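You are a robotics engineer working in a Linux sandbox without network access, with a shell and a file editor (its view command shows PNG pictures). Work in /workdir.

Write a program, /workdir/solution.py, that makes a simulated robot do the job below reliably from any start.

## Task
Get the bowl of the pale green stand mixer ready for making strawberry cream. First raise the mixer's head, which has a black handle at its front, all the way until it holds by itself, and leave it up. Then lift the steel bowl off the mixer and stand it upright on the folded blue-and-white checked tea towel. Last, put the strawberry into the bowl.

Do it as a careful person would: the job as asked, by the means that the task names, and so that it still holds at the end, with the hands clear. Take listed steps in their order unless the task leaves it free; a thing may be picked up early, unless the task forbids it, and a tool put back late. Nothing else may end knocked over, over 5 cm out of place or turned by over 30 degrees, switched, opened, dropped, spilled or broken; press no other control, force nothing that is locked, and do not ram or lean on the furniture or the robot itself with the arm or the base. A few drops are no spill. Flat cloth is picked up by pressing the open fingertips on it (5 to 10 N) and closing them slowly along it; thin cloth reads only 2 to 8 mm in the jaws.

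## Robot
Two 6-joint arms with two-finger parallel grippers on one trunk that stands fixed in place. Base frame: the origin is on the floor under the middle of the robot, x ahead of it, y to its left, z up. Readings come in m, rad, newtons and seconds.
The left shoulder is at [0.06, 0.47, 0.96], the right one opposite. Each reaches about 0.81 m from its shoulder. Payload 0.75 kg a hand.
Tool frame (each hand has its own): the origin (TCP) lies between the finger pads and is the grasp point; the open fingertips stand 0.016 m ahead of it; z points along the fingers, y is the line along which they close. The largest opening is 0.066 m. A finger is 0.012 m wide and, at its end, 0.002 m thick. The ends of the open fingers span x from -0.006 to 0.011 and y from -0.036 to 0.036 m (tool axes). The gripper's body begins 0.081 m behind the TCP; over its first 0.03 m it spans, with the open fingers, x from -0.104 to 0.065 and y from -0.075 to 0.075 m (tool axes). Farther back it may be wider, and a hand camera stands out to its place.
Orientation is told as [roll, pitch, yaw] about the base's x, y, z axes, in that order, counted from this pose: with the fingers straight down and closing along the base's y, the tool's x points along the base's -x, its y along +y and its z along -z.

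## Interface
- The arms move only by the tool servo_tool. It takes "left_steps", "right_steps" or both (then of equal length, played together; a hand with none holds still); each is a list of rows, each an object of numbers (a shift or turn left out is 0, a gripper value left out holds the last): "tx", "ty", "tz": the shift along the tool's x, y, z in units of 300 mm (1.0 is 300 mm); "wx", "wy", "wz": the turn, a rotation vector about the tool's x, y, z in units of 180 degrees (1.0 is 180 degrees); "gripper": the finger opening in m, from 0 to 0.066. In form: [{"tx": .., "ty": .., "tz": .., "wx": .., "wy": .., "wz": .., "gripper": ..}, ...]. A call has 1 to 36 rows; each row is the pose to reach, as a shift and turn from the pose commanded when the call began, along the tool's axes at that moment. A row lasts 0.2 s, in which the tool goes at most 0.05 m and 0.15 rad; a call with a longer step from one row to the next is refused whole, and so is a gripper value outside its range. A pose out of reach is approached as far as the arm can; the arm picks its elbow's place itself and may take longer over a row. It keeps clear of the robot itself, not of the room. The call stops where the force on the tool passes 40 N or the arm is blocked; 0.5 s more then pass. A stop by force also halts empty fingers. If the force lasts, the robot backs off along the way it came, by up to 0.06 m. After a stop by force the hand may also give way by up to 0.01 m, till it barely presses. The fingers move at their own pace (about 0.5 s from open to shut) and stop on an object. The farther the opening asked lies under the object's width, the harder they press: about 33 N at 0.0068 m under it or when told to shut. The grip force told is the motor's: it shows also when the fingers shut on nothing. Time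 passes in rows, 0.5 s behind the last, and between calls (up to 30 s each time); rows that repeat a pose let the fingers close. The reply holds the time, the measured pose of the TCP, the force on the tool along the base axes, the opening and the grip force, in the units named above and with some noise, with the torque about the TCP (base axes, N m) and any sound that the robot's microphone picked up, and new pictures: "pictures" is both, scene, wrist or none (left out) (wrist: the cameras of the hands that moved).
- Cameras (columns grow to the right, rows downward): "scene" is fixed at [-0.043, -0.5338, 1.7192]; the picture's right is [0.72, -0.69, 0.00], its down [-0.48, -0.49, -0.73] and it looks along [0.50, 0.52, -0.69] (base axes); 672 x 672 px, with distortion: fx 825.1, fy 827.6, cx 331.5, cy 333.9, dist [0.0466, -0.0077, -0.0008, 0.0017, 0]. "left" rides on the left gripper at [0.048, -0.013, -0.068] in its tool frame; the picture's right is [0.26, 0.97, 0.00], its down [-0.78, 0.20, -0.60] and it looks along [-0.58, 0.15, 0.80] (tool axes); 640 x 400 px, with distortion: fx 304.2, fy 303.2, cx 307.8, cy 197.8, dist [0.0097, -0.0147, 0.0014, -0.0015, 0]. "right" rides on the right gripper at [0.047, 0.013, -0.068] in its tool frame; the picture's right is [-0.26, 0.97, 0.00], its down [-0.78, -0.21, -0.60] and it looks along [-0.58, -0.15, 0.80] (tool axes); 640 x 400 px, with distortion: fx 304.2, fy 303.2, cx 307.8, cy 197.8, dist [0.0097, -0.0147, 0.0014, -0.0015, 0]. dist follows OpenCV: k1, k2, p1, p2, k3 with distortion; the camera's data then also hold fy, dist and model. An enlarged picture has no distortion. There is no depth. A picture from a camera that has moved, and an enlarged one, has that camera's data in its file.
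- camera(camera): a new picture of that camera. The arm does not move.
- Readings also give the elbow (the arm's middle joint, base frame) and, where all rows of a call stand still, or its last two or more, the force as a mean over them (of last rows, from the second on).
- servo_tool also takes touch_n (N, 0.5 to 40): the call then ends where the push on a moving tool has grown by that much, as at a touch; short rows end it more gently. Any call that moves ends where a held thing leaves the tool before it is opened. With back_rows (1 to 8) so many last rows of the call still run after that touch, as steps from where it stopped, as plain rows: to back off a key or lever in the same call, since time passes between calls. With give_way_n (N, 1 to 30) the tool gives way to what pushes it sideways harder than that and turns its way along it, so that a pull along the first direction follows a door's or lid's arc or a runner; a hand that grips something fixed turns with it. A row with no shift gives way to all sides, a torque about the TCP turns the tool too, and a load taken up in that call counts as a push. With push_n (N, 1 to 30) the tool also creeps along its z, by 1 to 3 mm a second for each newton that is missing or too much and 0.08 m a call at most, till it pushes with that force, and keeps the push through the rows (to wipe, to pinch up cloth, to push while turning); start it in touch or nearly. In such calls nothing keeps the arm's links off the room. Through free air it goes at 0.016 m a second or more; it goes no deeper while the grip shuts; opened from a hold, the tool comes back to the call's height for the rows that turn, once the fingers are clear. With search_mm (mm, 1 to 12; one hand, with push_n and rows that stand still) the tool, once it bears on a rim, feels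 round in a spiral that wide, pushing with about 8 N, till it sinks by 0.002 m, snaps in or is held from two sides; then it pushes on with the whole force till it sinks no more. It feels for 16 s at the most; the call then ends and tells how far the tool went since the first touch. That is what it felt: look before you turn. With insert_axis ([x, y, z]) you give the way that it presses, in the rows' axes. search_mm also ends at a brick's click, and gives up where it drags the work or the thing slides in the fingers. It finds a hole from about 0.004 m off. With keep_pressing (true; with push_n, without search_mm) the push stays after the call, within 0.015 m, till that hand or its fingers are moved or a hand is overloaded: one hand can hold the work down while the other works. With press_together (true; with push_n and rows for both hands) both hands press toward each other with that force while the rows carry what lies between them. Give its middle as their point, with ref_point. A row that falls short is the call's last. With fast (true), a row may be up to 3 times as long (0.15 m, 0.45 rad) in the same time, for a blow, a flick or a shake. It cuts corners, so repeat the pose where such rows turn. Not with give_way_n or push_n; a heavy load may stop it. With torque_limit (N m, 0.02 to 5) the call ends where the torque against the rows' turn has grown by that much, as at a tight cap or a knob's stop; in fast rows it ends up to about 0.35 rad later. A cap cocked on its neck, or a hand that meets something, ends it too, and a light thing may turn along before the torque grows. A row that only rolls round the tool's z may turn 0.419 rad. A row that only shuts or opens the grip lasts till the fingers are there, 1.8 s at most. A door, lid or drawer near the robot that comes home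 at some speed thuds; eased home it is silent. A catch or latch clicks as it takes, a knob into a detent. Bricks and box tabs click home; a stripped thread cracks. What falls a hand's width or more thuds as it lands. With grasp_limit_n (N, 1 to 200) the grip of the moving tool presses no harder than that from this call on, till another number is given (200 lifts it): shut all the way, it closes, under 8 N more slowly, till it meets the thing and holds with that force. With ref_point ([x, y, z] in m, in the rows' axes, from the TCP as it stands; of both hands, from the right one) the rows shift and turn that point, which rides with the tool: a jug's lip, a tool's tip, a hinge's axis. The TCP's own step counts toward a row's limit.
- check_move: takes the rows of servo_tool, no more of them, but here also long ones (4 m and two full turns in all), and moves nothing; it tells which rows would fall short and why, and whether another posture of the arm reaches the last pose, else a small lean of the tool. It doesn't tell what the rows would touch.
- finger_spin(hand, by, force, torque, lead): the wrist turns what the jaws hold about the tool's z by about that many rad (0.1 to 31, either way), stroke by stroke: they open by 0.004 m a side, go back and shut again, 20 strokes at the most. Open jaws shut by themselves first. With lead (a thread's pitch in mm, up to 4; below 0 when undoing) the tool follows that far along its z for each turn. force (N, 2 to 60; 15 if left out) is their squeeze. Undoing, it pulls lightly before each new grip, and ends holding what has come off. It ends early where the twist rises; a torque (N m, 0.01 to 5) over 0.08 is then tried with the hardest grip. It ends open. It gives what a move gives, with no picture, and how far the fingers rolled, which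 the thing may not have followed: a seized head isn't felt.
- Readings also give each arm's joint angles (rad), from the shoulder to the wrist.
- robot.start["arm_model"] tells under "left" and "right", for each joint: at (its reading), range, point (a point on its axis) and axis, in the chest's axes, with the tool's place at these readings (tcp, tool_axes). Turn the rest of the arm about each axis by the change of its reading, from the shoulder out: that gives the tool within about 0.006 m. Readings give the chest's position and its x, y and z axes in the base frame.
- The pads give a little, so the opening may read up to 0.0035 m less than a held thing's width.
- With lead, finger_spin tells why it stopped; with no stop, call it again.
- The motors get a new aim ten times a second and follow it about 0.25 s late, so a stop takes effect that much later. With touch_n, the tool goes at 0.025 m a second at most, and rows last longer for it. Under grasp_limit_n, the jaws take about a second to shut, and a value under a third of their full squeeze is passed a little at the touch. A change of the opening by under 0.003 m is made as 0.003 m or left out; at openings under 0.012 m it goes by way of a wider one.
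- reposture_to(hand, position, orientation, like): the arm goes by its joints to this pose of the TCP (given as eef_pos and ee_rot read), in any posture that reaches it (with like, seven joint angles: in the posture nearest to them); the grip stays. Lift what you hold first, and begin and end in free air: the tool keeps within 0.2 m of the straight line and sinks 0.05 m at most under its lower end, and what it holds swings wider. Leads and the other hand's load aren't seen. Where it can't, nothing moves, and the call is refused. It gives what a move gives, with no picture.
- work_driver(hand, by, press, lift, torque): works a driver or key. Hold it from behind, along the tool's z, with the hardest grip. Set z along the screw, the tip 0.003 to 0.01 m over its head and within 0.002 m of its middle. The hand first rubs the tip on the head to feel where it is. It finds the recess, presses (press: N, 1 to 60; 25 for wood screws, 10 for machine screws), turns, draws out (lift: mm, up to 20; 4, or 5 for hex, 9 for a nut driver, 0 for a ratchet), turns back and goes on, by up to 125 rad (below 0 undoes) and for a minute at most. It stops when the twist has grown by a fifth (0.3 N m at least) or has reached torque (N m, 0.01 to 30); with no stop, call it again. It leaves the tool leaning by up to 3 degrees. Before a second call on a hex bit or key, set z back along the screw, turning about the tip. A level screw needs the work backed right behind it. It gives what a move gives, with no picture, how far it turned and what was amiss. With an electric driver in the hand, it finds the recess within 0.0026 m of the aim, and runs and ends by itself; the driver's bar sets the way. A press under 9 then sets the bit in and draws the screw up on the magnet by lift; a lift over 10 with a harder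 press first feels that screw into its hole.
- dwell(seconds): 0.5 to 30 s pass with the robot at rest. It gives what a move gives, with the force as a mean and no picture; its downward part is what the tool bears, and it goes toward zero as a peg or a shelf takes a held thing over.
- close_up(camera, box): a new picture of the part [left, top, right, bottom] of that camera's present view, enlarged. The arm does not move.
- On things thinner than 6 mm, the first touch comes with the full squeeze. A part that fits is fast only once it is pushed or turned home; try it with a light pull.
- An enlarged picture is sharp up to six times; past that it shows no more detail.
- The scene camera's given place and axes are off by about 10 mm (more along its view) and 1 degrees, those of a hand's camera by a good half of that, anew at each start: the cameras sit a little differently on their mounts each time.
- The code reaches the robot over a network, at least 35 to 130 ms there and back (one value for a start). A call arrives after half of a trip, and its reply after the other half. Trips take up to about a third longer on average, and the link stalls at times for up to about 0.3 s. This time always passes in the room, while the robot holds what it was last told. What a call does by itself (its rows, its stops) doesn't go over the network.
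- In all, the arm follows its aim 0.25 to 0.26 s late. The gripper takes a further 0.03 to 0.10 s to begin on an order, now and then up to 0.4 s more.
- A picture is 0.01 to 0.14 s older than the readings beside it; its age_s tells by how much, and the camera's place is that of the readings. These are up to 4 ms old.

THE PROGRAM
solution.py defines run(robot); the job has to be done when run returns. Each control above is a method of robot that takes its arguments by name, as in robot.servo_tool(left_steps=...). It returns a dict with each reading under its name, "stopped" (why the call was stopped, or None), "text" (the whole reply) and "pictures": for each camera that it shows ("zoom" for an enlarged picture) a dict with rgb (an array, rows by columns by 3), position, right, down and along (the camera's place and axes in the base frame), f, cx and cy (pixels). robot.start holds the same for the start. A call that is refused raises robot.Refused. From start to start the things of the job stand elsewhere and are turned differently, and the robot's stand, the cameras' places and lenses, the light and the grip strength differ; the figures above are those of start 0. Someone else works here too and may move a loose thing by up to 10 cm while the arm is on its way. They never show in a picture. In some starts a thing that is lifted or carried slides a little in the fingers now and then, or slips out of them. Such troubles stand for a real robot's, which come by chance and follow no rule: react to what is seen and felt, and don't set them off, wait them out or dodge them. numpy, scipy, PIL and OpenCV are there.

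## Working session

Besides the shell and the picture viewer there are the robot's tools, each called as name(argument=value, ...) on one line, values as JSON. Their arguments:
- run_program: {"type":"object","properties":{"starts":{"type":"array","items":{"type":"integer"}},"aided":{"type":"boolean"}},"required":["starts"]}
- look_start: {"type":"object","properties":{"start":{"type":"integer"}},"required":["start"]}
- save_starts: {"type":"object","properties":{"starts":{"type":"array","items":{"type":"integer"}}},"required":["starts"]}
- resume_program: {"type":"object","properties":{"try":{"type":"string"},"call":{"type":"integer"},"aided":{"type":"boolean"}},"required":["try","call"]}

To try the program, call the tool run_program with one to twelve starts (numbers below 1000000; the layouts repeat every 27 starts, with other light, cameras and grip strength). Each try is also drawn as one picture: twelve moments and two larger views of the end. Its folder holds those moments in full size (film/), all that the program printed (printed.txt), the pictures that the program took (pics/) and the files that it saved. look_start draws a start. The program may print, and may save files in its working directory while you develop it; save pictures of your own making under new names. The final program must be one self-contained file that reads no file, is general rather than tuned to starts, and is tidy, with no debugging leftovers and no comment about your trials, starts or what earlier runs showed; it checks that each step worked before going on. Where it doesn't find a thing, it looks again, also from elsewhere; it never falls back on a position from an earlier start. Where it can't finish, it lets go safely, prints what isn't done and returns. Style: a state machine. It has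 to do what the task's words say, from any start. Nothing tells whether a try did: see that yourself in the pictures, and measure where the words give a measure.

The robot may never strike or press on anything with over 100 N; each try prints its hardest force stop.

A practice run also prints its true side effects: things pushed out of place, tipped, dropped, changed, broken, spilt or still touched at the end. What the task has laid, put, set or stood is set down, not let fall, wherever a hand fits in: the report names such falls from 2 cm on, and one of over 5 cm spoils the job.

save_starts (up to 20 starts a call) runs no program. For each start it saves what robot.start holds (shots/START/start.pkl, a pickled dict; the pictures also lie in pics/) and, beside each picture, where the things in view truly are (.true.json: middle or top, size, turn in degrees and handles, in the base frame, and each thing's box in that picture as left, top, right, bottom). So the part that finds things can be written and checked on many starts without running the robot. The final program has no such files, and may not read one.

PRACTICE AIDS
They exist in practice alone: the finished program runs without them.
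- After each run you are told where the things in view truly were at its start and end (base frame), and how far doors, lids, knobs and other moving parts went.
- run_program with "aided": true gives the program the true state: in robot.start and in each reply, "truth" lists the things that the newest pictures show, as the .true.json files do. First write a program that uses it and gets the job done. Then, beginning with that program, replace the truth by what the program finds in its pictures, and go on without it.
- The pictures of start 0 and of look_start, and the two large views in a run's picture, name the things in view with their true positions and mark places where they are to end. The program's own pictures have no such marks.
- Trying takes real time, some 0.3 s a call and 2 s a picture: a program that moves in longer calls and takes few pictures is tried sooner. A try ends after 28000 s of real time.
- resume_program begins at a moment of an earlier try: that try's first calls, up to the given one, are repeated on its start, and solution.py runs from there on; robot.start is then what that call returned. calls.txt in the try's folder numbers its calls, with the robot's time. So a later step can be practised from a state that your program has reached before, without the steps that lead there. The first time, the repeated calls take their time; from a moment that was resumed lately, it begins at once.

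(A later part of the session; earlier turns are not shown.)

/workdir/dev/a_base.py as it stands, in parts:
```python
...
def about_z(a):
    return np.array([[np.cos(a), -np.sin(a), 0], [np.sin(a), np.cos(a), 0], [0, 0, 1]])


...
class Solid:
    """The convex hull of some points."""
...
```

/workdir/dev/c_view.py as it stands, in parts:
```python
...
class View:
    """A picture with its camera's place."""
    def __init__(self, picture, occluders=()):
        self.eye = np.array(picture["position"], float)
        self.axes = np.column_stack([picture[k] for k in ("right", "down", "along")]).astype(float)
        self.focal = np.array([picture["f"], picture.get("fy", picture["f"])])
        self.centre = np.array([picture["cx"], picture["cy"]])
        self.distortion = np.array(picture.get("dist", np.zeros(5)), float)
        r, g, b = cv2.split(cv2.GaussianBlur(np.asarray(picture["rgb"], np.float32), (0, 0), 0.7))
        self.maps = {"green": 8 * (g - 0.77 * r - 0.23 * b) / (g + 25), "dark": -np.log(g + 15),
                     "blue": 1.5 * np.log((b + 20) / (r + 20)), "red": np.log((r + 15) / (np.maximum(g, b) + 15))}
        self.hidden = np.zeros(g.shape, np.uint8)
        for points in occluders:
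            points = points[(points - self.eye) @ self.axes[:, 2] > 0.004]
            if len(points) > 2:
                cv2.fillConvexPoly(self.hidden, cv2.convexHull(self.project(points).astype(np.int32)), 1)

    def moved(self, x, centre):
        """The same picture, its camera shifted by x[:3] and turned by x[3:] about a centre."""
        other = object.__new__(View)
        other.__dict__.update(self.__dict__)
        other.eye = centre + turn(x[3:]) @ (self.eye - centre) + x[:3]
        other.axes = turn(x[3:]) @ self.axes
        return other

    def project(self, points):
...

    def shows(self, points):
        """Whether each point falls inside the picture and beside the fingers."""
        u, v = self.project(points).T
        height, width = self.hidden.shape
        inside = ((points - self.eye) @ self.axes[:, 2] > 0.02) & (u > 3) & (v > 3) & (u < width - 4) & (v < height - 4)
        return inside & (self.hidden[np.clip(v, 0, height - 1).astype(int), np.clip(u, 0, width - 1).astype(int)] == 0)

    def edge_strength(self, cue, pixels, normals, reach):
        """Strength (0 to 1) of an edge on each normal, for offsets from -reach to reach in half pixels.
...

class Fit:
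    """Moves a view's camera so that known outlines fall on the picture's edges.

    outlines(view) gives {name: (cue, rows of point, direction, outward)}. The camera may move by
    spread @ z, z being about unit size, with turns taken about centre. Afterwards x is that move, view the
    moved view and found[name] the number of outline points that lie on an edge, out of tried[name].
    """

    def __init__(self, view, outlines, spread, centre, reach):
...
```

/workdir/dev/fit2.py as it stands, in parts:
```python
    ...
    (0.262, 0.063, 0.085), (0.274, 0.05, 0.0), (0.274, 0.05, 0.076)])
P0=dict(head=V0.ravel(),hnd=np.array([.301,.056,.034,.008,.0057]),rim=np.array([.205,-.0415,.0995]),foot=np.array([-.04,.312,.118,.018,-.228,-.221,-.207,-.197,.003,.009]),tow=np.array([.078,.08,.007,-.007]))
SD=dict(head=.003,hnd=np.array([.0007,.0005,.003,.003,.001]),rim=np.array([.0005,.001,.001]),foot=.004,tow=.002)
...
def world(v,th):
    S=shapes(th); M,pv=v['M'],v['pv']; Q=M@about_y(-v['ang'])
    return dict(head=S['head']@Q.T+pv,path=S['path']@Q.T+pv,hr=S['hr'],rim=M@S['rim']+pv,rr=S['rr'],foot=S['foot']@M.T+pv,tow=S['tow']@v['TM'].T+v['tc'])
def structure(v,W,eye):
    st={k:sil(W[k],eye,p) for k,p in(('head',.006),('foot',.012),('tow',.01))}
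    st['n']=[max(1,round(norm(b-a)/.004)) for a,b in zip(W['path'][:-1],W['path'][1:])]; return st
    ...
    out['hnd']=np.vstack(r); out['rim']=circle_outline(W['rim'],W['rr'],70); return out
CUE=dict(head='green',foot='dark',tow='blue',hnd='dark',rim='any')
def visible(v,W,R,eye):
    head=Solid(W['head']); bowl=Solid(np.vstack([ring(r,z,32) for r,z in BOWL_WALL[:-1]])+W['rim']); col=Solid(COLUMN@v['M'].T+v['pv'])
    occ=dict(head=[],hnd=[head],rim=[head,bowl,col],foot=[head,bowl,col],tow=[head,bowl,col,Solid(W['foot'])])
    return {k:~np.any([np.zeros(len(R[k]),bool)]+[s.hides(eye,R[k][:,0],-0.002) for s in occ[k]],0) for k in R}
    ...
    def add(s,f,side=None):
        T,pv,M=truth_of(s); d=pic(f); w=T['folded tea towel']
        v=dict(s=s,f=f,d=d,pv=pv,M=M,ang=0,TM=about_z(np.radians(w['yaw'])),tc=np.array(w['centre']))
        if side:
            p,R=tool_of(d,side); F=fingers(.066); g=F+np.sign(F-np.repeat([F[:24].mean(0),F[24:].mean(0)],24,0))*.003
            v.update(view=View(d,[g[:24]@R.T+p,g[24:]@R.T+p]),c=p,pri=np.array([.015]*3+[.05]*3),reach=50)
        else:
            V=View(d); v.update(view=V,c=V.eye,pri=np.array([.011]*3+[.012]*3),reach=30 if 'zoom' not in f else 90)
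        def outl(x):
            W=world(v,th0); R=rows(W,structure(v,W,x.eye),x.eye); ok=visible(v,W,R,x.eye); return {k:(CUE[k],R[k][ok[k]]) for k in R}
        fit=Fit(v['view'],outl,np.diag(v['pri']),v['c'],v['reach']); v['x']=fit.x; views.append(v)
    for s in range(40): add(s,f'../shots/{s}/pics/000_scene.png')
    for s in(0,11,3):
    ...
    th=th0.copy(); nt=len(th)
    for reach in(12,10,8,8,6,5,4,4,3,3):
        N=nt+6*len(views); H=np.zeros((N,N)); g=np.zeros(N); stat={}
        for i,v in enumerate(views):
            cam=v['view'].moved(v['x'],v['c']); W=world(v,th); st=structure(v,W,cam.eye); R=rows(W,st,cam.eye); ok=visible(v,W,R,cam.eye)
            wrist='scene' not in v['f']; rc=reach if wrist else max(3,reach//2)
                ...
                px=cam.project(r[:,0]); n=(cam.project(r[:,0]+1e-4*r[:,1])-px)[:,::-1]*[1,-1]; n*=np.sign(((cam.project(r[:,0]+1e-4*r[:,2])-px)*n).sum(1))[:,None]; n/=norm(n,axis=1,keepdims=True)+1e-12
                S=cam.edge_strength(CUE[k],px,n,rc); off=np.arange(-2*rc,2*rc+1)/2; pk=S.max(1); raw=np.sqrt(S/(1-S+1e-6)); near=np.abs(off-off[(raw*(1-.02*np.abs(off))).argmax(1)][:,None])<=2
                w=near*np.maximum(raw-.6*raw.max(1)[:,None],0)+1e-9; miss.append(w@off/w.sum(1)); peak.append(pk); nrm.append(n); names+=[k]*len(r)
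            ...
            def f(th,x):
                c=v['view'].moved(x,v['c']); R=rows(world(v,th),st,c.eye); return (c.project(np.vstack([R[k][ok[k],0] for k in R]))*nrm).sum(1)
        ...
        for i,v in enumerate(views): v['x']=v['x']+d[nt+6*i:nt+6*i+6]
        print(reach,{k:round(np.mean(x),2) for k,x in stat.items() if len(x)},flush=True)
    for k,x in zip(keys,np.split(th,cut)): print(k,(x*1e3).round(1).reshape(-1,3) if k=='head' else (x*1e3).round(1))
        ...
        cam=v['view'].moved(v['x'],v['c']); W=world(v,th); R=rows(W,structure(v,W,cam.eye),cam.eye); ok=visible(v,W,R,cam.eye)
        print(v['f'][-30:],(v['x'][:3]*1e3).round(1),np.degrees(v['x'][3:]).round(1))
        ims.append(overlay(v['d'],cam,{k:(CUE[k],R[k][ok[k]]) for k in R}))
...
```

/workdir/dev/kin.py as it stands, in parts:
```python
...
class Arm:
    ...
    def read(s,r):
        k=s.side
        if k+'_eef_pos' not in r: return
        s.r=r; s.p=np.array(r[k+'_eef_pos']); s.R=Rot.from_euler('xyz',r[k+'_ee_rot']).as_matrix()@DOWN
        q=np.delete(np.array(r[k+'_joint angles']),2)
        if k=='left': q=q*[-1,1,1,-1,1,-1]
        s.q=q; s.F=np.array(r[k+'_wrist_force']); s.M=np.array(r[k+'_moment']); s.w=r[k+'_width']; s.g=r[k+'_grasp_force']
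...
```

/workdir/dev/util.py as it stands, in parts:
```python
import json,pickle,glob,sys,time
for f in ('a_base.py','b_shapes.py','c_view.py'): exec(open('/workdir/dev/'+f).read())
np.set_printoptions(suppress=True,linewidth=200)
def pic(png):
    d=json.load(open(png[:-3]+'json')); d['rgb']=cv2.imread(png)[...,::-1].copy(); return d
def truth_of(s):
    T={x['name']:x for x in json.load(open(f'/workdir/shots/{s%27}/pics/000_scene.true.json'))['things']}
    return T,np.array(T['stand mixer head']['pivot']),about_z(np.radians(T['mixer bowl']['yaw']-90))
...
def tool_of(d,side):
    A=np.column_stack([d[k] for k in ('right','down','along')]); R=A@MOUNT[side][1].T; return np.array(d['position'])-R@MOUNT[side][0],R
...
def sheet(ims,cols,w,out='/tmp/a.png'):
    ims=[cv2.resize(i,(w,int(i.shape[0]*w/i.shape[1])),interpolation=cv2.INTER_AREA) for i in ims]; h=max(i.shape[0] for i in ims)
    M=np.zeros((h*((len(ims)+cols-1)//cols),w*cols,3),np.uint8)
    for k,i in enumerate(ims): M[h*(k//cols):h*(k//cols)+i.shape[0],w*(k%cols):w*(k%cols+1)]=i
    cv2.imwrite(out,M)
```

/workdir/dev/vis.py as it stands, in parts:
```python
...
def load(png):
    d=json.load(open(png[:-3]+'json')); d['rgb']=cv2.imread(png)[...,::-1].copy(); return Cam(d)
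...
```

View /tmp/a.png

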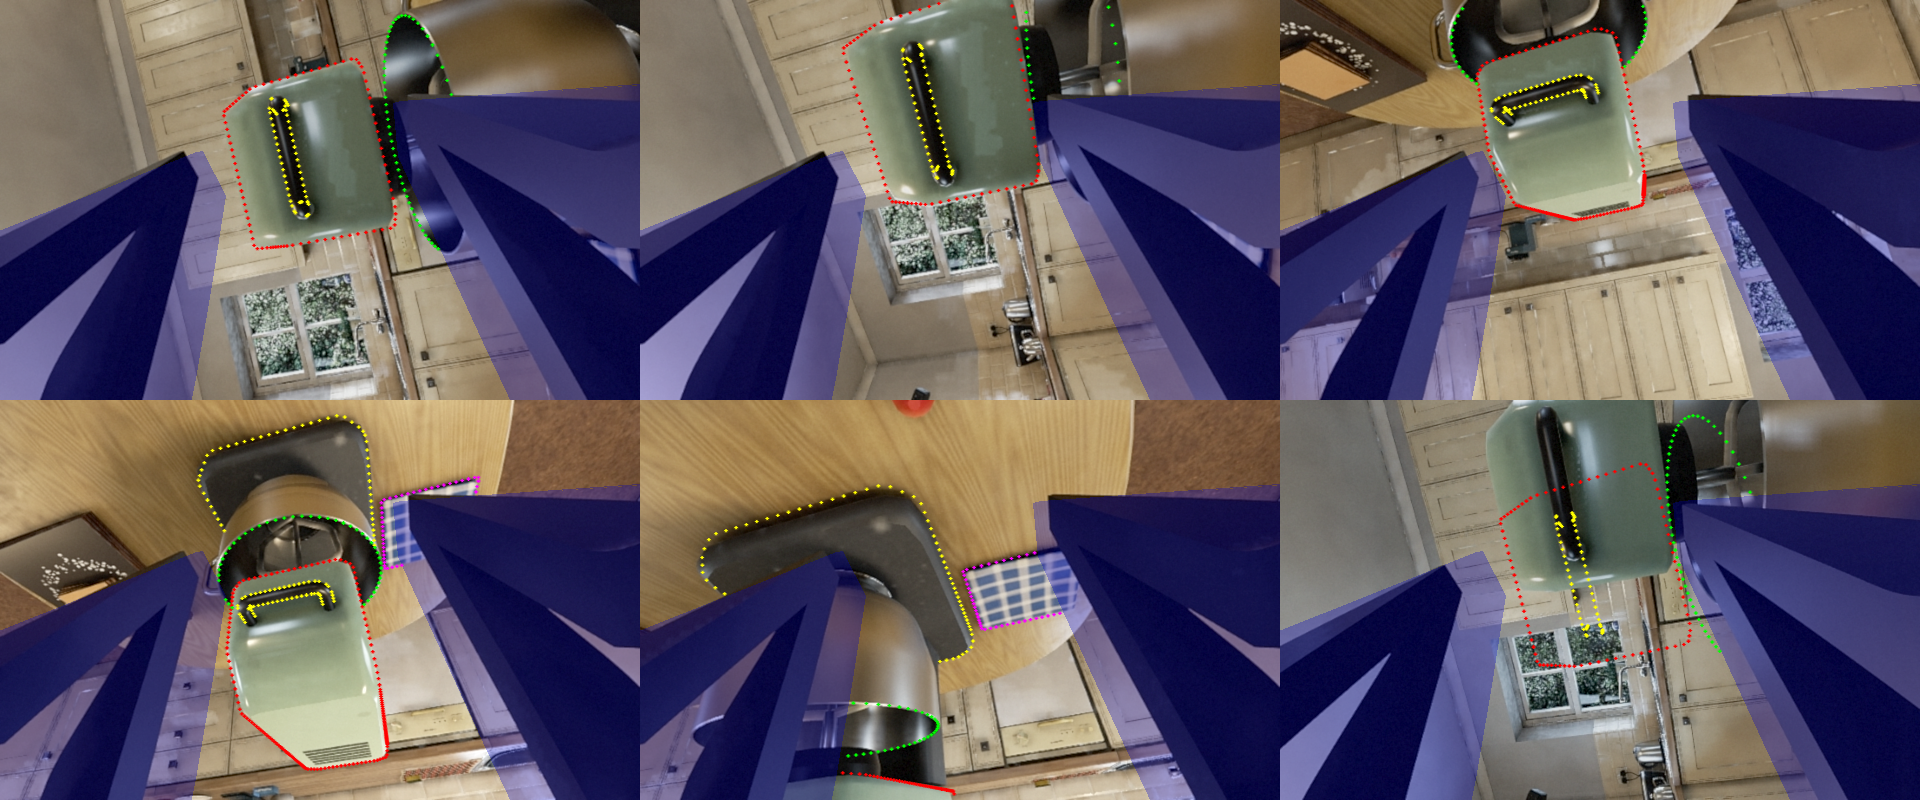

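```bash
cd /workdir/dev; python - <<'E'
s=open('c_view.py').read()
a=s.index('class Fit:')
s=s[:a]+'''def firmness(contrast):
    """How surely a step of that contrast is an edge, from 0 to 1."""
    return contrast * contrast / (contrast * contrast + 0.09)


class Fit:
    """Moves a view's camera so that known outlines fall on the picture's edges.

    outlines(view) gives {name: (cue, rows of point, direction, outward)}. The camera may move by
    spread @ z, z being about unit size, with turns taken about centre. Afterwards x is that move, view the
    moved view and found[name] the number of outline points that lie on an edge, out of tried[name].
    """

    def __init__(self, view, outlines, spread, centre):
        self.start, self.outlines, self.spread, self.centre = view, outlines, spread, centre
        self.z = np.zeros(spread.shape[1])
        self.knowledge = np.zeros((len(self.z), len(self.z)))
        self.found, self.tried = {}, {}
        chance = np.random.default_rng(0)
        reach = 130
        while reach > 9:
            reach = 0.4 * self.search(reach, chance)
        for reach in (6, 4, 3, 3):
            self.refine(reach)
        self.x = spread @ self.z
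        self.view = view.moved(self.x, centre)

    def linearise(self, border):
        """For each outline: its name, cue, pixels, their outward normals and how z shifts them."""
        view = self.start.moved(self.spread @ self.z, self.centre)
        nudged = [self.start.moved(self.spread @ (self.z + d), self.centre) for d in np.eye(len(self.z)) * 1e-3]
        parts = []
        for name, (cue, rows) in self.outlines(view).items():
            self.found[name] = self.tried[name] = 0
            rows = rows[view.shows(rows[:, 0], border)]
            if len(rows):
                points = rows[:, 0]
                pixels = view.project(points)
                normals = (view.project(points + 1e-4 * rows[:, 1]) - pixels)[:, ::-1] * [1, -1]
                outward = ((view.project(points + 1e-4 * rows[:, 2]) - pixels) * normals).sum(1)
                normals *= (np.where(outward < 0, -1, 1) / (norm(normals, axis=1) + 1e-12))[:, None]
                shifts = np.stack([(v.project(points) - pixels) * 1e3 for v in nudged], -1)
                parts.append((name, cue, pixels, normals, shifts))
        return parts

    def search(self, reach, chance):
        """Coarse step: samples camera moves and narrows in on those that put most outline on edges."""
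        parts = self.linearise(int(reach / 2))
        if not parts:
            return 0
        shifts = np.vstack([part[4] for part in parts])
        moment = np.einsum("nak,nal->kl", shifts, shifts) / len(shifts)
        reach = min(reach, 3 * np.sqrt(np.linalg.eigvalsh(moment)[-1]))
        blur = max(1.5, reach / 10)
        mean = np.zeros(len(self.z))
        cover = np.linalg.inv(0.5 * np.eye(len(mean)) + moment / (0.6 * reach) ** 2)
        for count in (2500, 800, 500, 500):
            steps = np.vstack([mean, chance.multivariate_normal(mean, cover, count)])
            score = sum(self.start.edge_score(cue, pixels[..., None] + shift @ steps.T, normals, blur)
                        for _, cue, pixels, normals, shift in parts)
            best = steps[np.argsort(0.004 * ((steps + self.z) ** 2).sum(1) - score / len(shifts))[:20]]
            mean, cover = best[0], np.atleast_2d(np.cov(best.T)) + 0.05 * cover
        self.z = self.z + mean
        return reach

    def refine(self, reach):
        """Fine step: robust least squares on the nearest edges."""
        parts = self.linearise(0)
        if not parts:
            return
        names = np.concatenate([[part[0]] * len(part[2]) for part in parts])
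        contrast = np.vstack([self.start.edge_contrast(cue, pixels, normals, reach)
                              for _, cue, pixels, normals, _ in parts])
        slope = np.vstack([np.einsum("na,nak->nk", normals, shifts) for *_, normals, shifts in parts])
        offsets = np.arange(-2 * reach, 2 * reach + 1) / 2
        peak = contrast.max(1)
        near = np.abs(offsets - offsets[(contrast * (1 - 0.04 * np.abs(offsets))).argmax(1)][:, None]) <= 2
        weight = near * np.maximum(contrast - 0.6 * peak[:, None], 0) + 1e-9
        miss, sure = weight @ offsets / weight.sum(1), firmness(peak)
        step = np.zeros(len(self.z))
        for _ in range(4):
            trust = 0.15 * sure * (sure > 0.3) / (1 + ((miss - slope @ step) / (reach / 3)) ** 2)
            self.knowledge = slope.T @ (slope * trust[:, None])
            step = np.linalg.solve(self.knowledge + np.eye(len(step)), slope.T @ (trust * miss) - self.z)
        self.z = self.z + step
        on_edge = (sure > 0.4) & (np.abs(miss - slope @ step) < 1.8)
        for name in self.found:
            self.found[name], self.tried[name] = int(on_edge[names == name].sum()), int((names == name).sum())

    def holds(self, name, least, share=0.5):
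        return self.found.get(name, 0) >= max(least, share * self.tried.get(name, 0))


'''
a=s.index('    def shows('); b=s.index('def firmness')
s=s[:a]+'''    def shows(self, points, border=0):
        """Whether each point falls inside the picture and beside the fingers, or within a border of it."""
        u, v = self.project(points).T
        height, width = self.hidden.shape
        inside = (np.minimum(u, v) > 3 - border) & (u < width - 4 + border) & (v < height - 4 + border)
        hidden = self.hidden[np.clip(v, 0, height - 1).astype(int), np.clip(u, 0, width - 1).astype(int)]
        return inside & ((points - self.eye) @ self.axes[:, 2] > 0.015) & ((hidden == 0) | (border > 0))

    def gradient(self, name, blur):
        """A map's blurred gradient, scaled so that an edge gives its contrast. Hidden pixels are left out."""
        if (name, blur) not in self.gradients:
            seen = cv2.erode(1 - self.hidden, np.ones((3, 3))).astype(np.float32)
            self.gradients[name, blur] = [
                cv2.GaussianBlur(cv2.Sobel(self.maps[name], -1, dx, 1 - dx) * seen, (0, 0), blur) * blur * 0.31
                for dx in (1, 0)]
        return self.gradients[name, blur]

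    def edge_score(self, cue, pixels, normals, blur):
        """How well an outline lies on edges, for many placings of it (pixels: points, 2, placings).

        The cue names the map that is higher inside the outline; "any" takes a step in either direction.
        """
        u, v = pixels[:, 0].astype(np.float32), pixels[:, 1].astype(np.float32)

        def step(name):
            gx, gy = (cv2.remap(g, u, v, cv2.INTER_LINEAR) for g in self.gradient(name, blur))
            return -gx * normals[:, :1] - gy * normals[:, 1:]

        contrast = np.hypot(step("dark"), step("blue")) if cue == "any" else np.maximum(step(cue), 0)
        hidden = cv2.remap(self.hidden, u, v, cv2.INTER_NEAREST, borderValue=1)
        return np.where(hidden, 0.3, firmness(0.6 * contrast)).sum(0)

    def edge_contrast(self, cue, pixels, normals, reach):
        """Contrast of an edge on each normal, for offsets from -reach to reach in half pixels."""
        half = 3 if cue == "any" else 5
        offsets = np.arange(-2 * reach - half, 2 * reach + half + 1) / 2
        u, v = np.moveaxis(pixels[:, None] + normals[:, None] * offsets[:, None], -1, 0).astype(np.float32)
        kernel = np.r_[1:half + 1, 0, -half:0][None] / (half * (half + 1) / 2)

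        def step(name):
            line = cv2.remap(self.maps[name], u, v, cv2.INTER_LINEAR, borderMode=cv2.BORDER_REPLICATE)
            return cv2.filter2D(line, -1, kernel)[:, half:-half]

        contrast = 2 * np.hypot(step("dark"), step("blue")) if cue == "any" else np.maximum(step(cue), 0)
        return contrast * (cv2.remap(self.hidden, u, v, cv2.INTER_NEAREST, borderValue=1)[:, half:-half] == 0)


'''+s[b:]
s=s.replace("        self.hidden = np.zeros(g.shape, np.uint8)","        self.gradients = {}\n        self.hidden = np.zeros(g.shape, np.uint8)")
s=s.replace('"dark": -np.log(g + 15)','"dark": -np.sqrt(g) / 4')
open('c_view.py','w').write(s)
s=open('fit2.py').read()
s=s.replace(",v['c'],v['reach'])",",v['c'])").replace("S=cam.edge_strength(CUE[k],px,n,rc);","raw=cam.edge_contrast(CUE[k],px,n,rc);").replace("pk=S.max(1); raw=np.sqrt(S/(1-S+1e-6));","pk=firmness(raw.max(1));")
s=s.replace("v['x']=fit.x; views.append(v)","v['x']=fit.x; views.append(v)\n        if side or not fit.holds('head',20): print(f[-28:],' '.join(f'{k}:{fit.found[k]}/{fit.tried[k]}' for k in fit.found))")
s=s.replace("{k:round(np.mean(x),2) for","{k:round(float(np.mean(x)),2) for").replace("        print(reach,","        if reach in(12,3): print(reach,")
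open('fit2.py','w').write(s)
E
rm -f /tmp/a.png; time python fit2.py
```

```text
./shots/1/pics/000_scene.png head:86/173 foot:7/66 tow:29/48 hnd:48/58 rim:44/49
08_start0/pics/001_right.png head:103/142 foot:0/0 tow:0/0 hnd:13/17 rim:22/22
08_start0/pics/009_right.png head:105/146 foot:0/0 tow:0/0 hnd:14/24 rim:18/22
08_start0/pics/010_right.png head:38/85 foot:0/0 tow:0/0 hnd:45/58 rim:11/28
08_start0/pics/017_right.png head:29/85 foot:0/0 tow:0/0 hnd:29/58 rim:40/57
08_start0/pics/018_right.png head:25/54 foot:0/0 tow:0/0 hnd:27/58 rim:14/15
08_start0/pics/026_right.png head:18/73 foot:0/0 tow:0/0 hnd:24/58 rim:10/16
08_start0/pics/027_right.png head:119/167 foot:0/0 tow:0/2 hnd:22/58 rim:14/27
08_start0/pics/035_right.png head:101/167 foot:17/47 tow:18/39 hnd:42/58 rim:33/46
08_start0/pics/044_right.png head:0/0 foot:25/57 tow:17/31 hnd:0/0 rim:34/43
08_start0/pics/051_right.png head:43/61 foot:24/58 tow:20/29 hnd:0/0 rim:25/43
8_start11/pics/001_right.png head:94/141 foot:0/2 tow:0/0 hnd:8/10 rim:20/20
8_start11/pics/009_right.png head:95/142 foot:0/2 tow:0/0 hnd:8/16 rim:21/21
8_start11/pics/010_right.png head:38/74 foot:0/0 tow:0/0 hnd:28/58 rim:13/24
8_start11/pics/017_right.png head:33/85 foot:0/0 tow:0/0 hnd:25/58 rim:41/53
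8_start11/pics/018_right.png head:20/55 foot:0/0 tow:0/0 hnd:32/58 rim:12/15
8_start11/pics/026_right.png head:26/76 foot:0/0 tow:0/0 hnd:27/58 rim:12/18
8_start11/pics/027_right.png head:117/162 foot:0/0 tow:0/6 hnd:21/58 rim:10/28
8_start11/pics/036_right.png head:101/167 foot:7/47 tow:26/40 hnd:36/58 rim:30/41
8_start11/pics/044_right.png head:0/0 foot:15/58 tow:25/41 hnd:0/0 rim:30/32
8_start11/pics/052_right.png head:38/50 foot:14/60 tow:26/41 hnd:0/0 rim:15/32
08_start3/pics/001_right.png head:92/137 foot:0/0 tow:0/0 hnd:18/33 rim:1/2
08_start3/pics/009_right.png head:99/133 foot:0/0 tow:0/0 hnd:20/36 rim:5/5
08_start3/pics/010_right.png head:28/51 foot:0/0 tow:0/0 hnd:31/50 rim:12/16
08_start3/pics/017_right.png head:21/66 foot:0/0 tow:0/0 hnd:27/56 rim:13/24
08_start3/pics/018_right.png head:22/43 foot:0/1 tow:0/0 hnd:14/28 rim:9/16
08_start3/pics/026_right.png head:17/55 foot:0/0 tow:0/0 hnd:25/52 rim:13/19
08_start3/pics/027_right.png head:111/161 foot:0/0 tow:0/22 hnd:23/58 rim:16/32
08_start3/pics/035_right.png head:116/167 foot:7/38 tow:0/0 hnd:47/58 rim:26/36
08_start3/pics/044_right.png head:29/36 foot:10/60 tow:23/27 hnd:0/0 rim:19/34
08_start3/pics/051_right.png head:10/38 foot:16/61 tow:23/27 hnd:0/0 rim:26/33
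003_start0/pics/001_zoom.png head:3/64 foot:18/70 tow:0/0 hnd:27/58 rim:47/51
12 {(False, 'head'): 0.58, (False, 'foot'): 0.17, (False, 'tow'): 0.57, (False, 'hnd'): 0.59, (False, 'rim'): 0.71, (True, 'head'): 0.44, (True, 'foot'): 0.19, (True, 'tow'): 0.52, (True, 'hnd'): 0.38, (True, 'rim'): 0.56}
3 {(False, 'head'): 0.82, (False, 'foot'): 0.41, (False, 'tow'): 0.92, (False, 'hnd'): 0.82, (False, 'rim'): 0.88, (True, 'head'): 0.63, (True, 'foot'): 0.29, (True, 'tow'): 0.93, (True, 'hnd'): 0.72, (True, 'rim'): 0.74}
3 {(False, 'head'): 0.83, (False, 'foot'): 0.41, (False, 'tow'): 0.92, (False, 'hnd'): 0.82, (False, 'rim'): 0.88, (True, 'head'): 0.62, (True, 'foot'): 0.29, (True, 'tow'): 0.94, (True, 'hnd'): 0.72, (True, 'rim'): 0.75}
head [[-30.8  45.7  25.5]
 [-34.7  56.6 100.6]
 [-34.8  41.5 112. ]
 [  0.4  62.5   1. ]
 [ -8.   63.2 106.9]
 [-20.5  55.4 116.1]
 [226.   59.5 113.9]
 [225.8  62.1 102.9]
 [259.3  62.4  -1.4]
 [267.8  58.2  75.8]
 [269.7  49.9  -3.1]
 [275.   49.5  75.6]]
hnd [301.7  55.5  34.    8.5   4.9]
rim [204.9 -42.2  98.1]
foot [ -37.2  309.3  121.    25.3 -236.3 -221.  -208.3 -197.6   -0.     9.4]
tow [77.9 80.7 -0.2 -4.7]
[ 0.0009  0.0015  0.0009  0.0004  0.0055 -0.0029] [0.0058 0.0091 0.0074 0.0083 0.0088 0.0105]
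/008_start0/pics/001_right.png [-12.6   2.6 -10.8] [ 0.8  3.6 -0.7]
/008_start0/pics/009_right.png [-10.    2.1 -11. ] [-0.1  3.6  0.6]
/008_start0/pics/010_right.png [-10.3  -5.1 -11.9] [-0.8  3.6 -0.9]
/008_start0/pics/017_right.png [-10.3  -5.8 -12.5] [-0.4  3.5 -0.9]
/008_start0/pics/018_right.png [ -8.8 -10.3   9. ] [ 0.9 -0.3 -2.1]
/008_start0/pics/026_right.png [-14.1 -11.5   9.7] [-0.  -0.2 -3.5]
/008_start0/pics/027_right.png [-3.1  1.2 10.8] [ 3.1 -1.3 -0.8]
/008_start0/pics/035_right.png [-2.4  6.   4.3] [ 3.6 -0.9  0.5]
/008_start0/pics/044_right.png [-5.2  6.1  4. ] [ 3.6 -0.8 -0.8]
/008_start0/pics/051_right.png [-4.9  5.7  5.4] [ 3.6 -0.6 -0.6]
008_start11/pics/001_right.png [-2.3 -1.9 -6.5] [ 0.7  2.  -0.4]
008_start11/pics/009_right.png [-2.2 -3.7 -6.6] [0.6 2.  0.3]
008_start11/pics/010_right.png [-2.5 -4.1 -5.8] [-0.4  1.7 -1. ]
008_start11/pics/017_right.png [-3.9 -2.9 -6.2] [ 0.2  1.7 -1.8]
008_start11/pics/018_right.png [-5.1 -4.5  7.5] [ 0.6 -0.6 -3. ]
008_start11/pics/026_right.png [-8.  -6.3  7.2] [ 0.2 -0.6 -3.6]
008_start11/pics/027_right.png [ 0.8  2.4 12.5] [ 2.2 -1.3 -0.1]
008_start11/pics/036_right.png [-0.   6.2  3.2] [ 2.8 -0.6  1.6]
008_start11/pics/044_right.png [-0.5  9.6  3.7] [ 3.1 -0.2 -0. ]
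008_start11/pics/052_right.png [-1.3  8.9  5.6] [ 2.9 -0.1  0.1]
/008_start3/pics/001_right.png [-3.1 28.3  2.1] [-1.7 -2.   3.6]
/008_start3/pics/009_right.png [-1.5 20.6  1.8] [-0.  -1.5  5.8]
/008_start3/pics/010_right.png [-8.2 30.1  2.6] [-4.4  0.9  5. ]
/008_start3/pics/017_right.png [-14.7  37.2  -2.3] [-2.8  1.3  0.7]
/008_start3/pics/018_right.png [-14.1  33.6  -1.7] [-1.5 -1.   3.1]
/008_start3/pics/026_right.png [-1.4 17.  -1.1] [-2.8 -0.2  0. ]
/008_start3/pics/027_right.png [ 2.8 14.4 -2.6] [-3.  -2.5  0.2]
/008_start3/pics/035_right.png [ 5.3 10.1 -8.2] [-3.  -2.9 -0.2]
/008_start3/pics/044_right.png [ 0.7 13.2 -7.6] [-2.1 -3.4  1.7]
/008_start3/pics/051_right.png [ 0.8 13.5 -7.4] [-2.1 -3.5  1.7]
s/003_start0/pics/001_zoom.png [ 5.2  5.  -1.6] [ 0.3  1.2 -0.9]
s/003_start2/pics/001_zoom.png [-6.6 12.3  7.5] [-0.  -0.2 -0.3]
s/003_start6/pics/001_zoom.png [-8.3  3.2  5. ] [-0.2  0.6  0. ]
real	1m5.106s
user	1m33.767s
sys	0m3.847s
```

View /tmp/a.png

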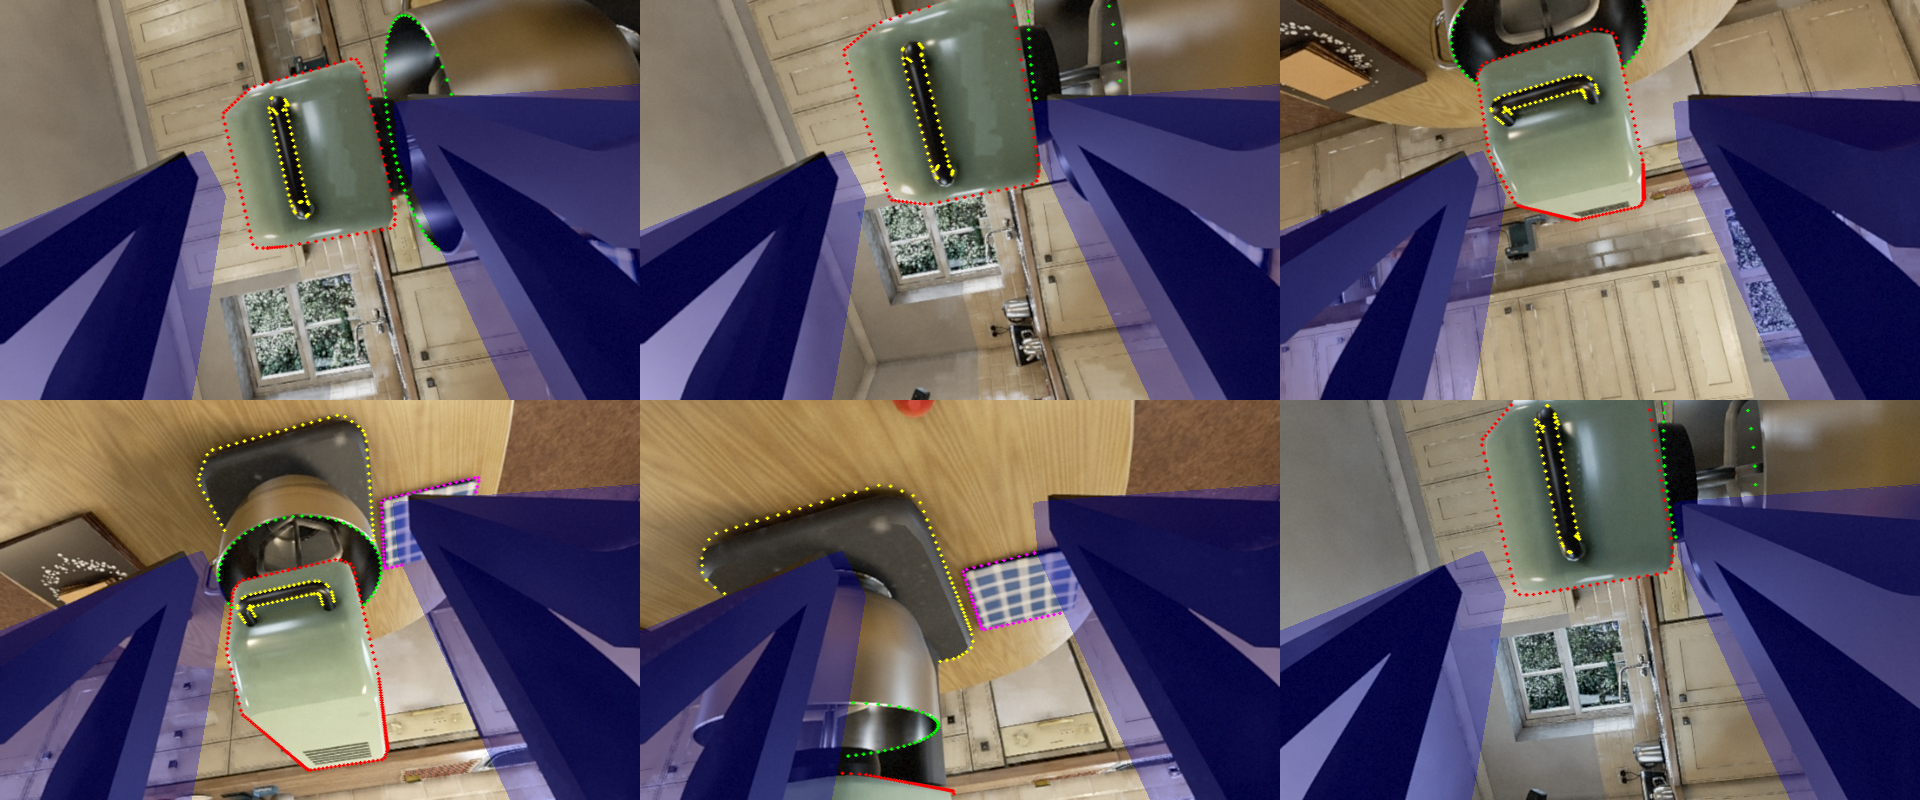

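```bash
cd /workdir/dev; cat > t2.py <<'E'
from fit2 import *
th,L=pickle.load(open('fit2.pkl','rb')); L=dict(L)
def big(s,f,box,side='right',k=3):
    T,pv,M=truth_of(s); d=pic(f); w=T['folded tea towel']; v=dict(pv=pv,M=M,ang=0,TM=about_z(np.radians(w['yaw'])),tc=np.array(w['centre']))
    V=View(d); c=tool_of(d,side)[0] if side else V.eye; cam=V.moved(L[f],c); W=world(v,th); R=rows(W,structure(v,W,cam.eye),cam.eye); ok=visible(v,W,R,cam.eye)
    im=(255*(d['rgb'][...,::-1]/255.)**.6).astype(np.uint8)[box[1]:box[3],box[0]:box[2]]; im=cv2.resize(im,None,fx=k,fy=k,interpolation=cv2.INTER_CUBIC)
    for n in R:
        for p in cam.project(R[n][ok[n],0]): cv2.circle(im,tuple(((p-box[:2]+.5)*k).astype(int)),2,(0,0,255),-1)
    return im
sheet([big(11,'../runs/008_start11/pics/026_right.png',(170,0,470,230)),big(11,'../runs/008_start11/pics/017_right.png',(180,20,480,250)),big(11,'../runs/008_start11/pics/052_right.png',(40,60,340,290)),big(11,'../runs/008_start11/pics/036_right.png',(150,0,450,230))],2,900)
E
rm -f /tmp/a.png; python t2.py
```

```text
(no output)
```

View /tmp/a.png

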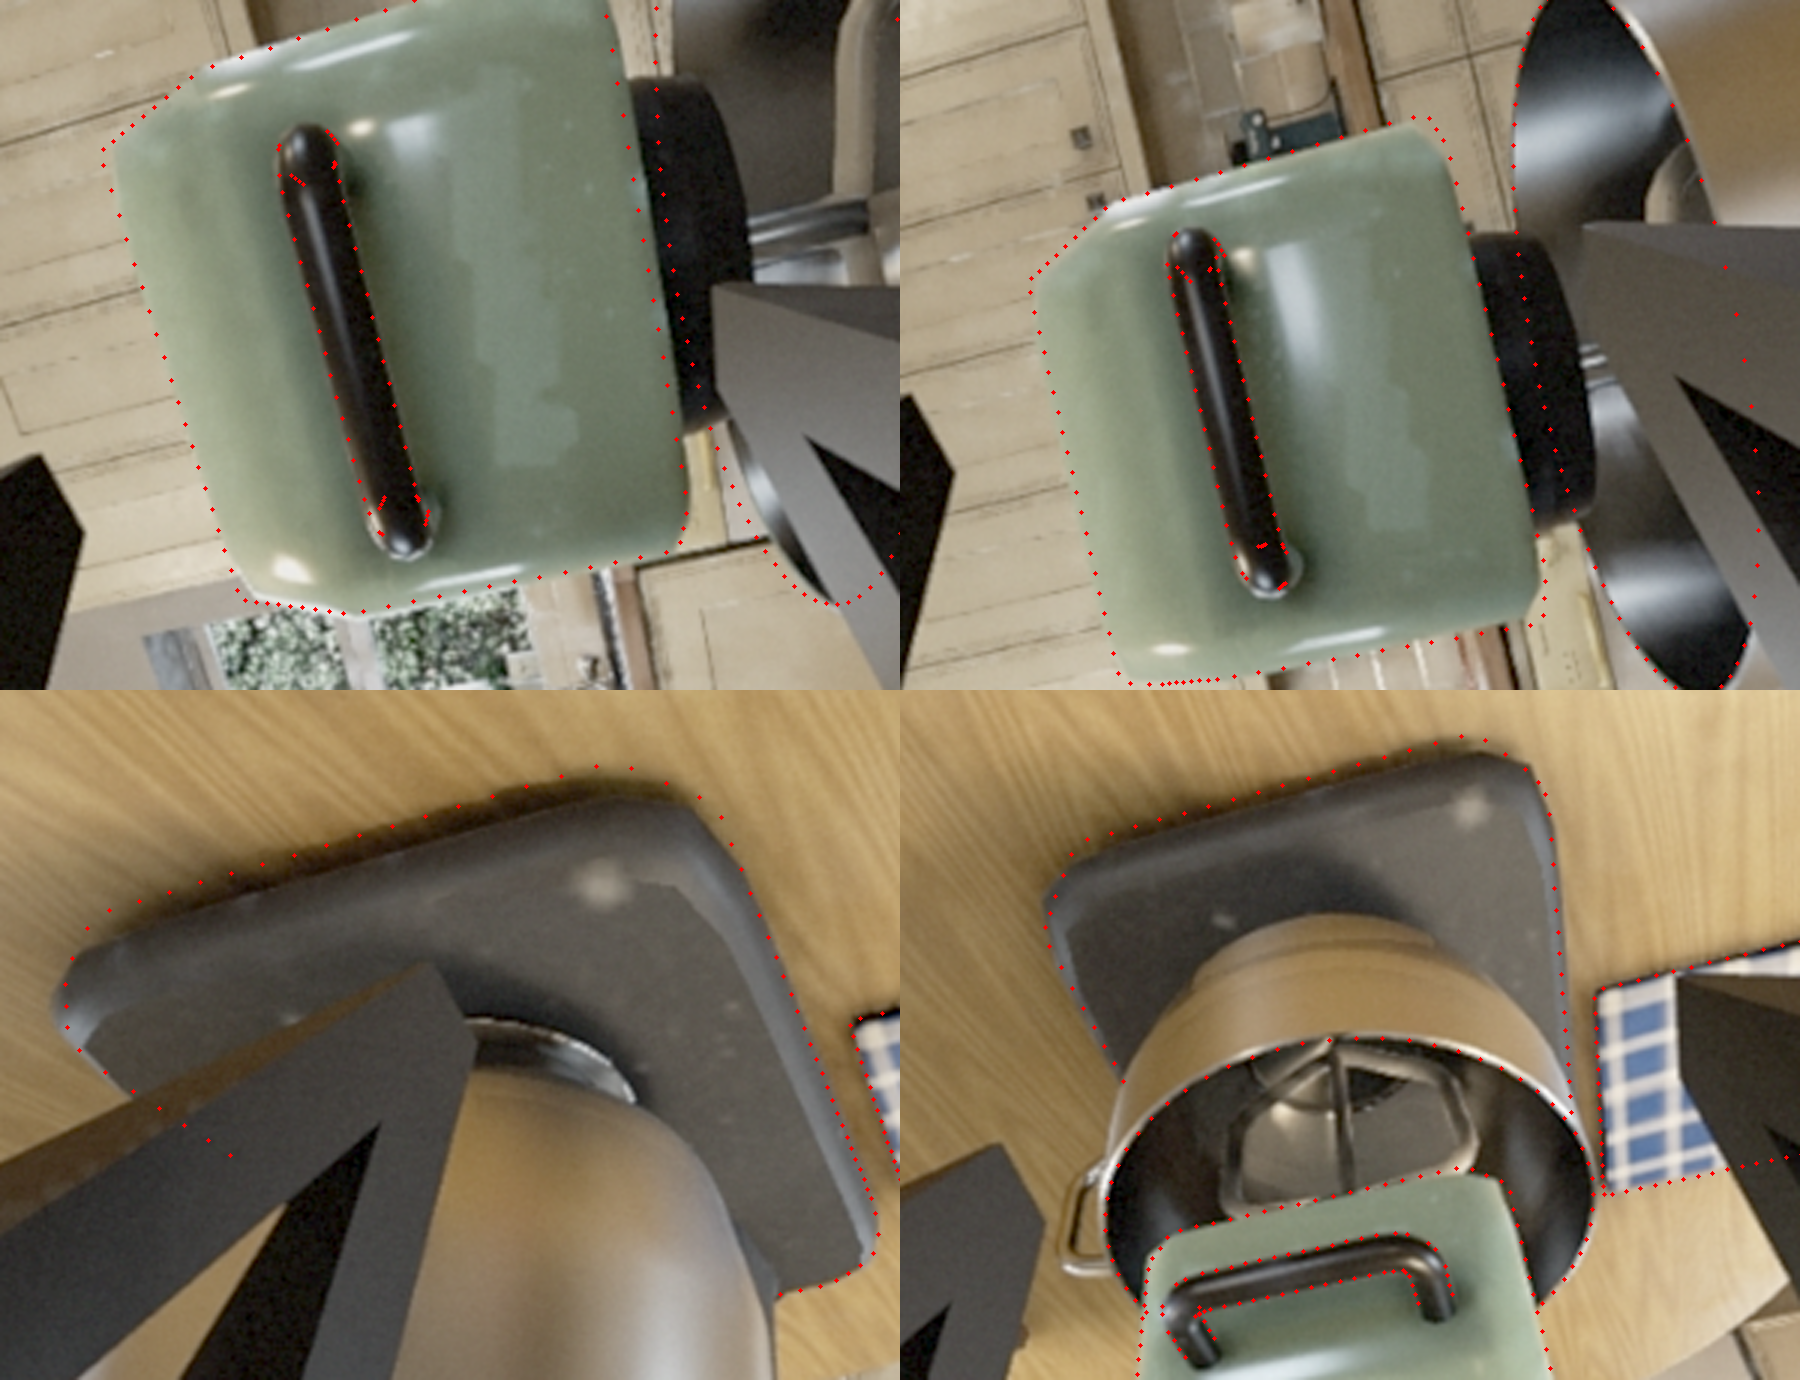

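```bash
cd /workdir/dev; python - <<'E'
s=open('fit2.py').read()
a=s.index('V0=');b=s.index('P0=')
s=s[:a]+'''V0=np.array([(-0.031, 0.046, 0.022), (-0.03, 0.056, 0.026),(-0.034, 0.056, 0.1),(-0.035, 0.042, 0.111),
    (0, 0.058, -0.001),(0, 0.0625, 0.005), (-0.01, 0.063, 0.106), (-0.02, 0.056, 0.114), (0.226, 0.058, 0.114),(0.226,0.0625,0.106), (0.26, 0.057, -0.001),(0.26, 0.0625, 0.005),
    (0.264, 0.061, 0.076), (0.274, 0.048, -0.001),(0.274, 0.052, 0.004), (0.275, 0.05, 0.075)])
'''+s[b:]
s=s.replace("foot='dark'","foot='blue'").replace("hnd=np.array([.301,.056,.034,.008,.0057]),rim=np.array([.205,-.0415,.0995])","hnd=np.array([.301,.056,.034,.008,.005]),rim=np.array([.205,-.042,.0985])").replace("tow=np.array([.078,.08,.007,-.007])","tow=np.array([.078,.08,.002,-.005])")
s=s.replace("for reach in(12,10,8,8,6,5,4,4,3,3)","for reach in(16,14,12,12,10,10,8,8,6,5,4,4,3,3)").replace("if side or not fit.holds('head',20): print","if 0: print")
s=s.replace("        print(v['f'][-30:]","        if 0: print(v['f'][-30:]")
s=s.replace("    occ=dict(head=[],hnd=[head],rim=[head,bowl,col]","    hub=Solid(HUB@v['M'].T+v['pv']); occ=dict(head=[],hnd=[head],rim=[head,bowl,col,hub]")
open('fit2.py','w').write(s)
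E
rm -f /tmp/a.png; time python fit2.py; python t2.py
```

```text
12 {(False, 'head'): 0.84, (False, 'foot'): 0.62, (False, 'tow'): 0.89, (False, 'hnd'): 0.78, (False, 'rim'): 0.86, (True, 'head'): 0.7, (True, 'foot'): 0.44, (True, 'tow'): 0.88, (True, 'hnd'): 0.6, (True, 'rim'): 0.85}
12 {(False, 'head'): 0.85, (False, 'foot'): 0.63, (False, 'tow'): 0.89, (False, 'hnd'): 0.78, (False, 'rim'): 0.86, (True, 'head'): 0.71, (True, 'foot'): 0.52, (True, 'tow'): 0.89, (True, 'hnd'): 0.61, (True, 'rim'): 0.85}
3 {(False, 'head'): 0.87, (False, 'foot'): 0.6, (False, 'tow'): 0.91, (False, 'hnd'): 0.83, (False, 'rim'): 0.89, (True, 'head'): 0.74, (True, 'foot'): 0.54, (True, 'tow'): 0.91, (True, 'hnd'): 0.75, (True, 'rim'): 0.88}
3 {(False, 'head'): 0.88, (False, 'foot'): 0.6, (False, 'tow'): 0.91, (False, 'hnd'): 0.83, (False, 'rim'): 0.89, (True, 'head'): 0.74, (True, 'foot'): 0.54, (True, 'tow'): 0.89, (True, 'hnd'): 0.76, (True, 'rim'): 0.88}
head [[-30.7  46.1  28.3]
 [-25.8  52.3  29. ]
 [-33.4  58.4 100.4]
 [-33.5  42.  113.9]
 [  1.3  54.4  -3.1]
 [  5.5  62.2   0.6]
 [ -5.2  62.5 109.2]
 [-20.8  56.5 115.6]
 [224.8  54.3 116.2]
 [218.7  62.  110.9]
 [250.5  55.5  -3.7]
 [250.9  63.9   1.9]
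 [266.5  59.   75.1]
 [269.2  39.8  -3.2]
 [270.3  56.2   3.3]
 [274.4  48.8  76.8]]
hnd [301.4  55.7  34.    8.5   4.9]
rim [204.9 -42.   98. ]
foot [ -38.4  311.8  125.2   30.  -233.6 -216.1 -211.7 -197.4    6.3   11.3]
tow [78.  80.8  0.2 -3.7]
[ 0.0017  0.0001  0.002   0.0017  0.0062 -0.0037] [0.0064 0.0086 0.0076 0.008  0.0092 0.0107]
real	1m38.132s
user	2m38.287s
sys	0m4.025s
```

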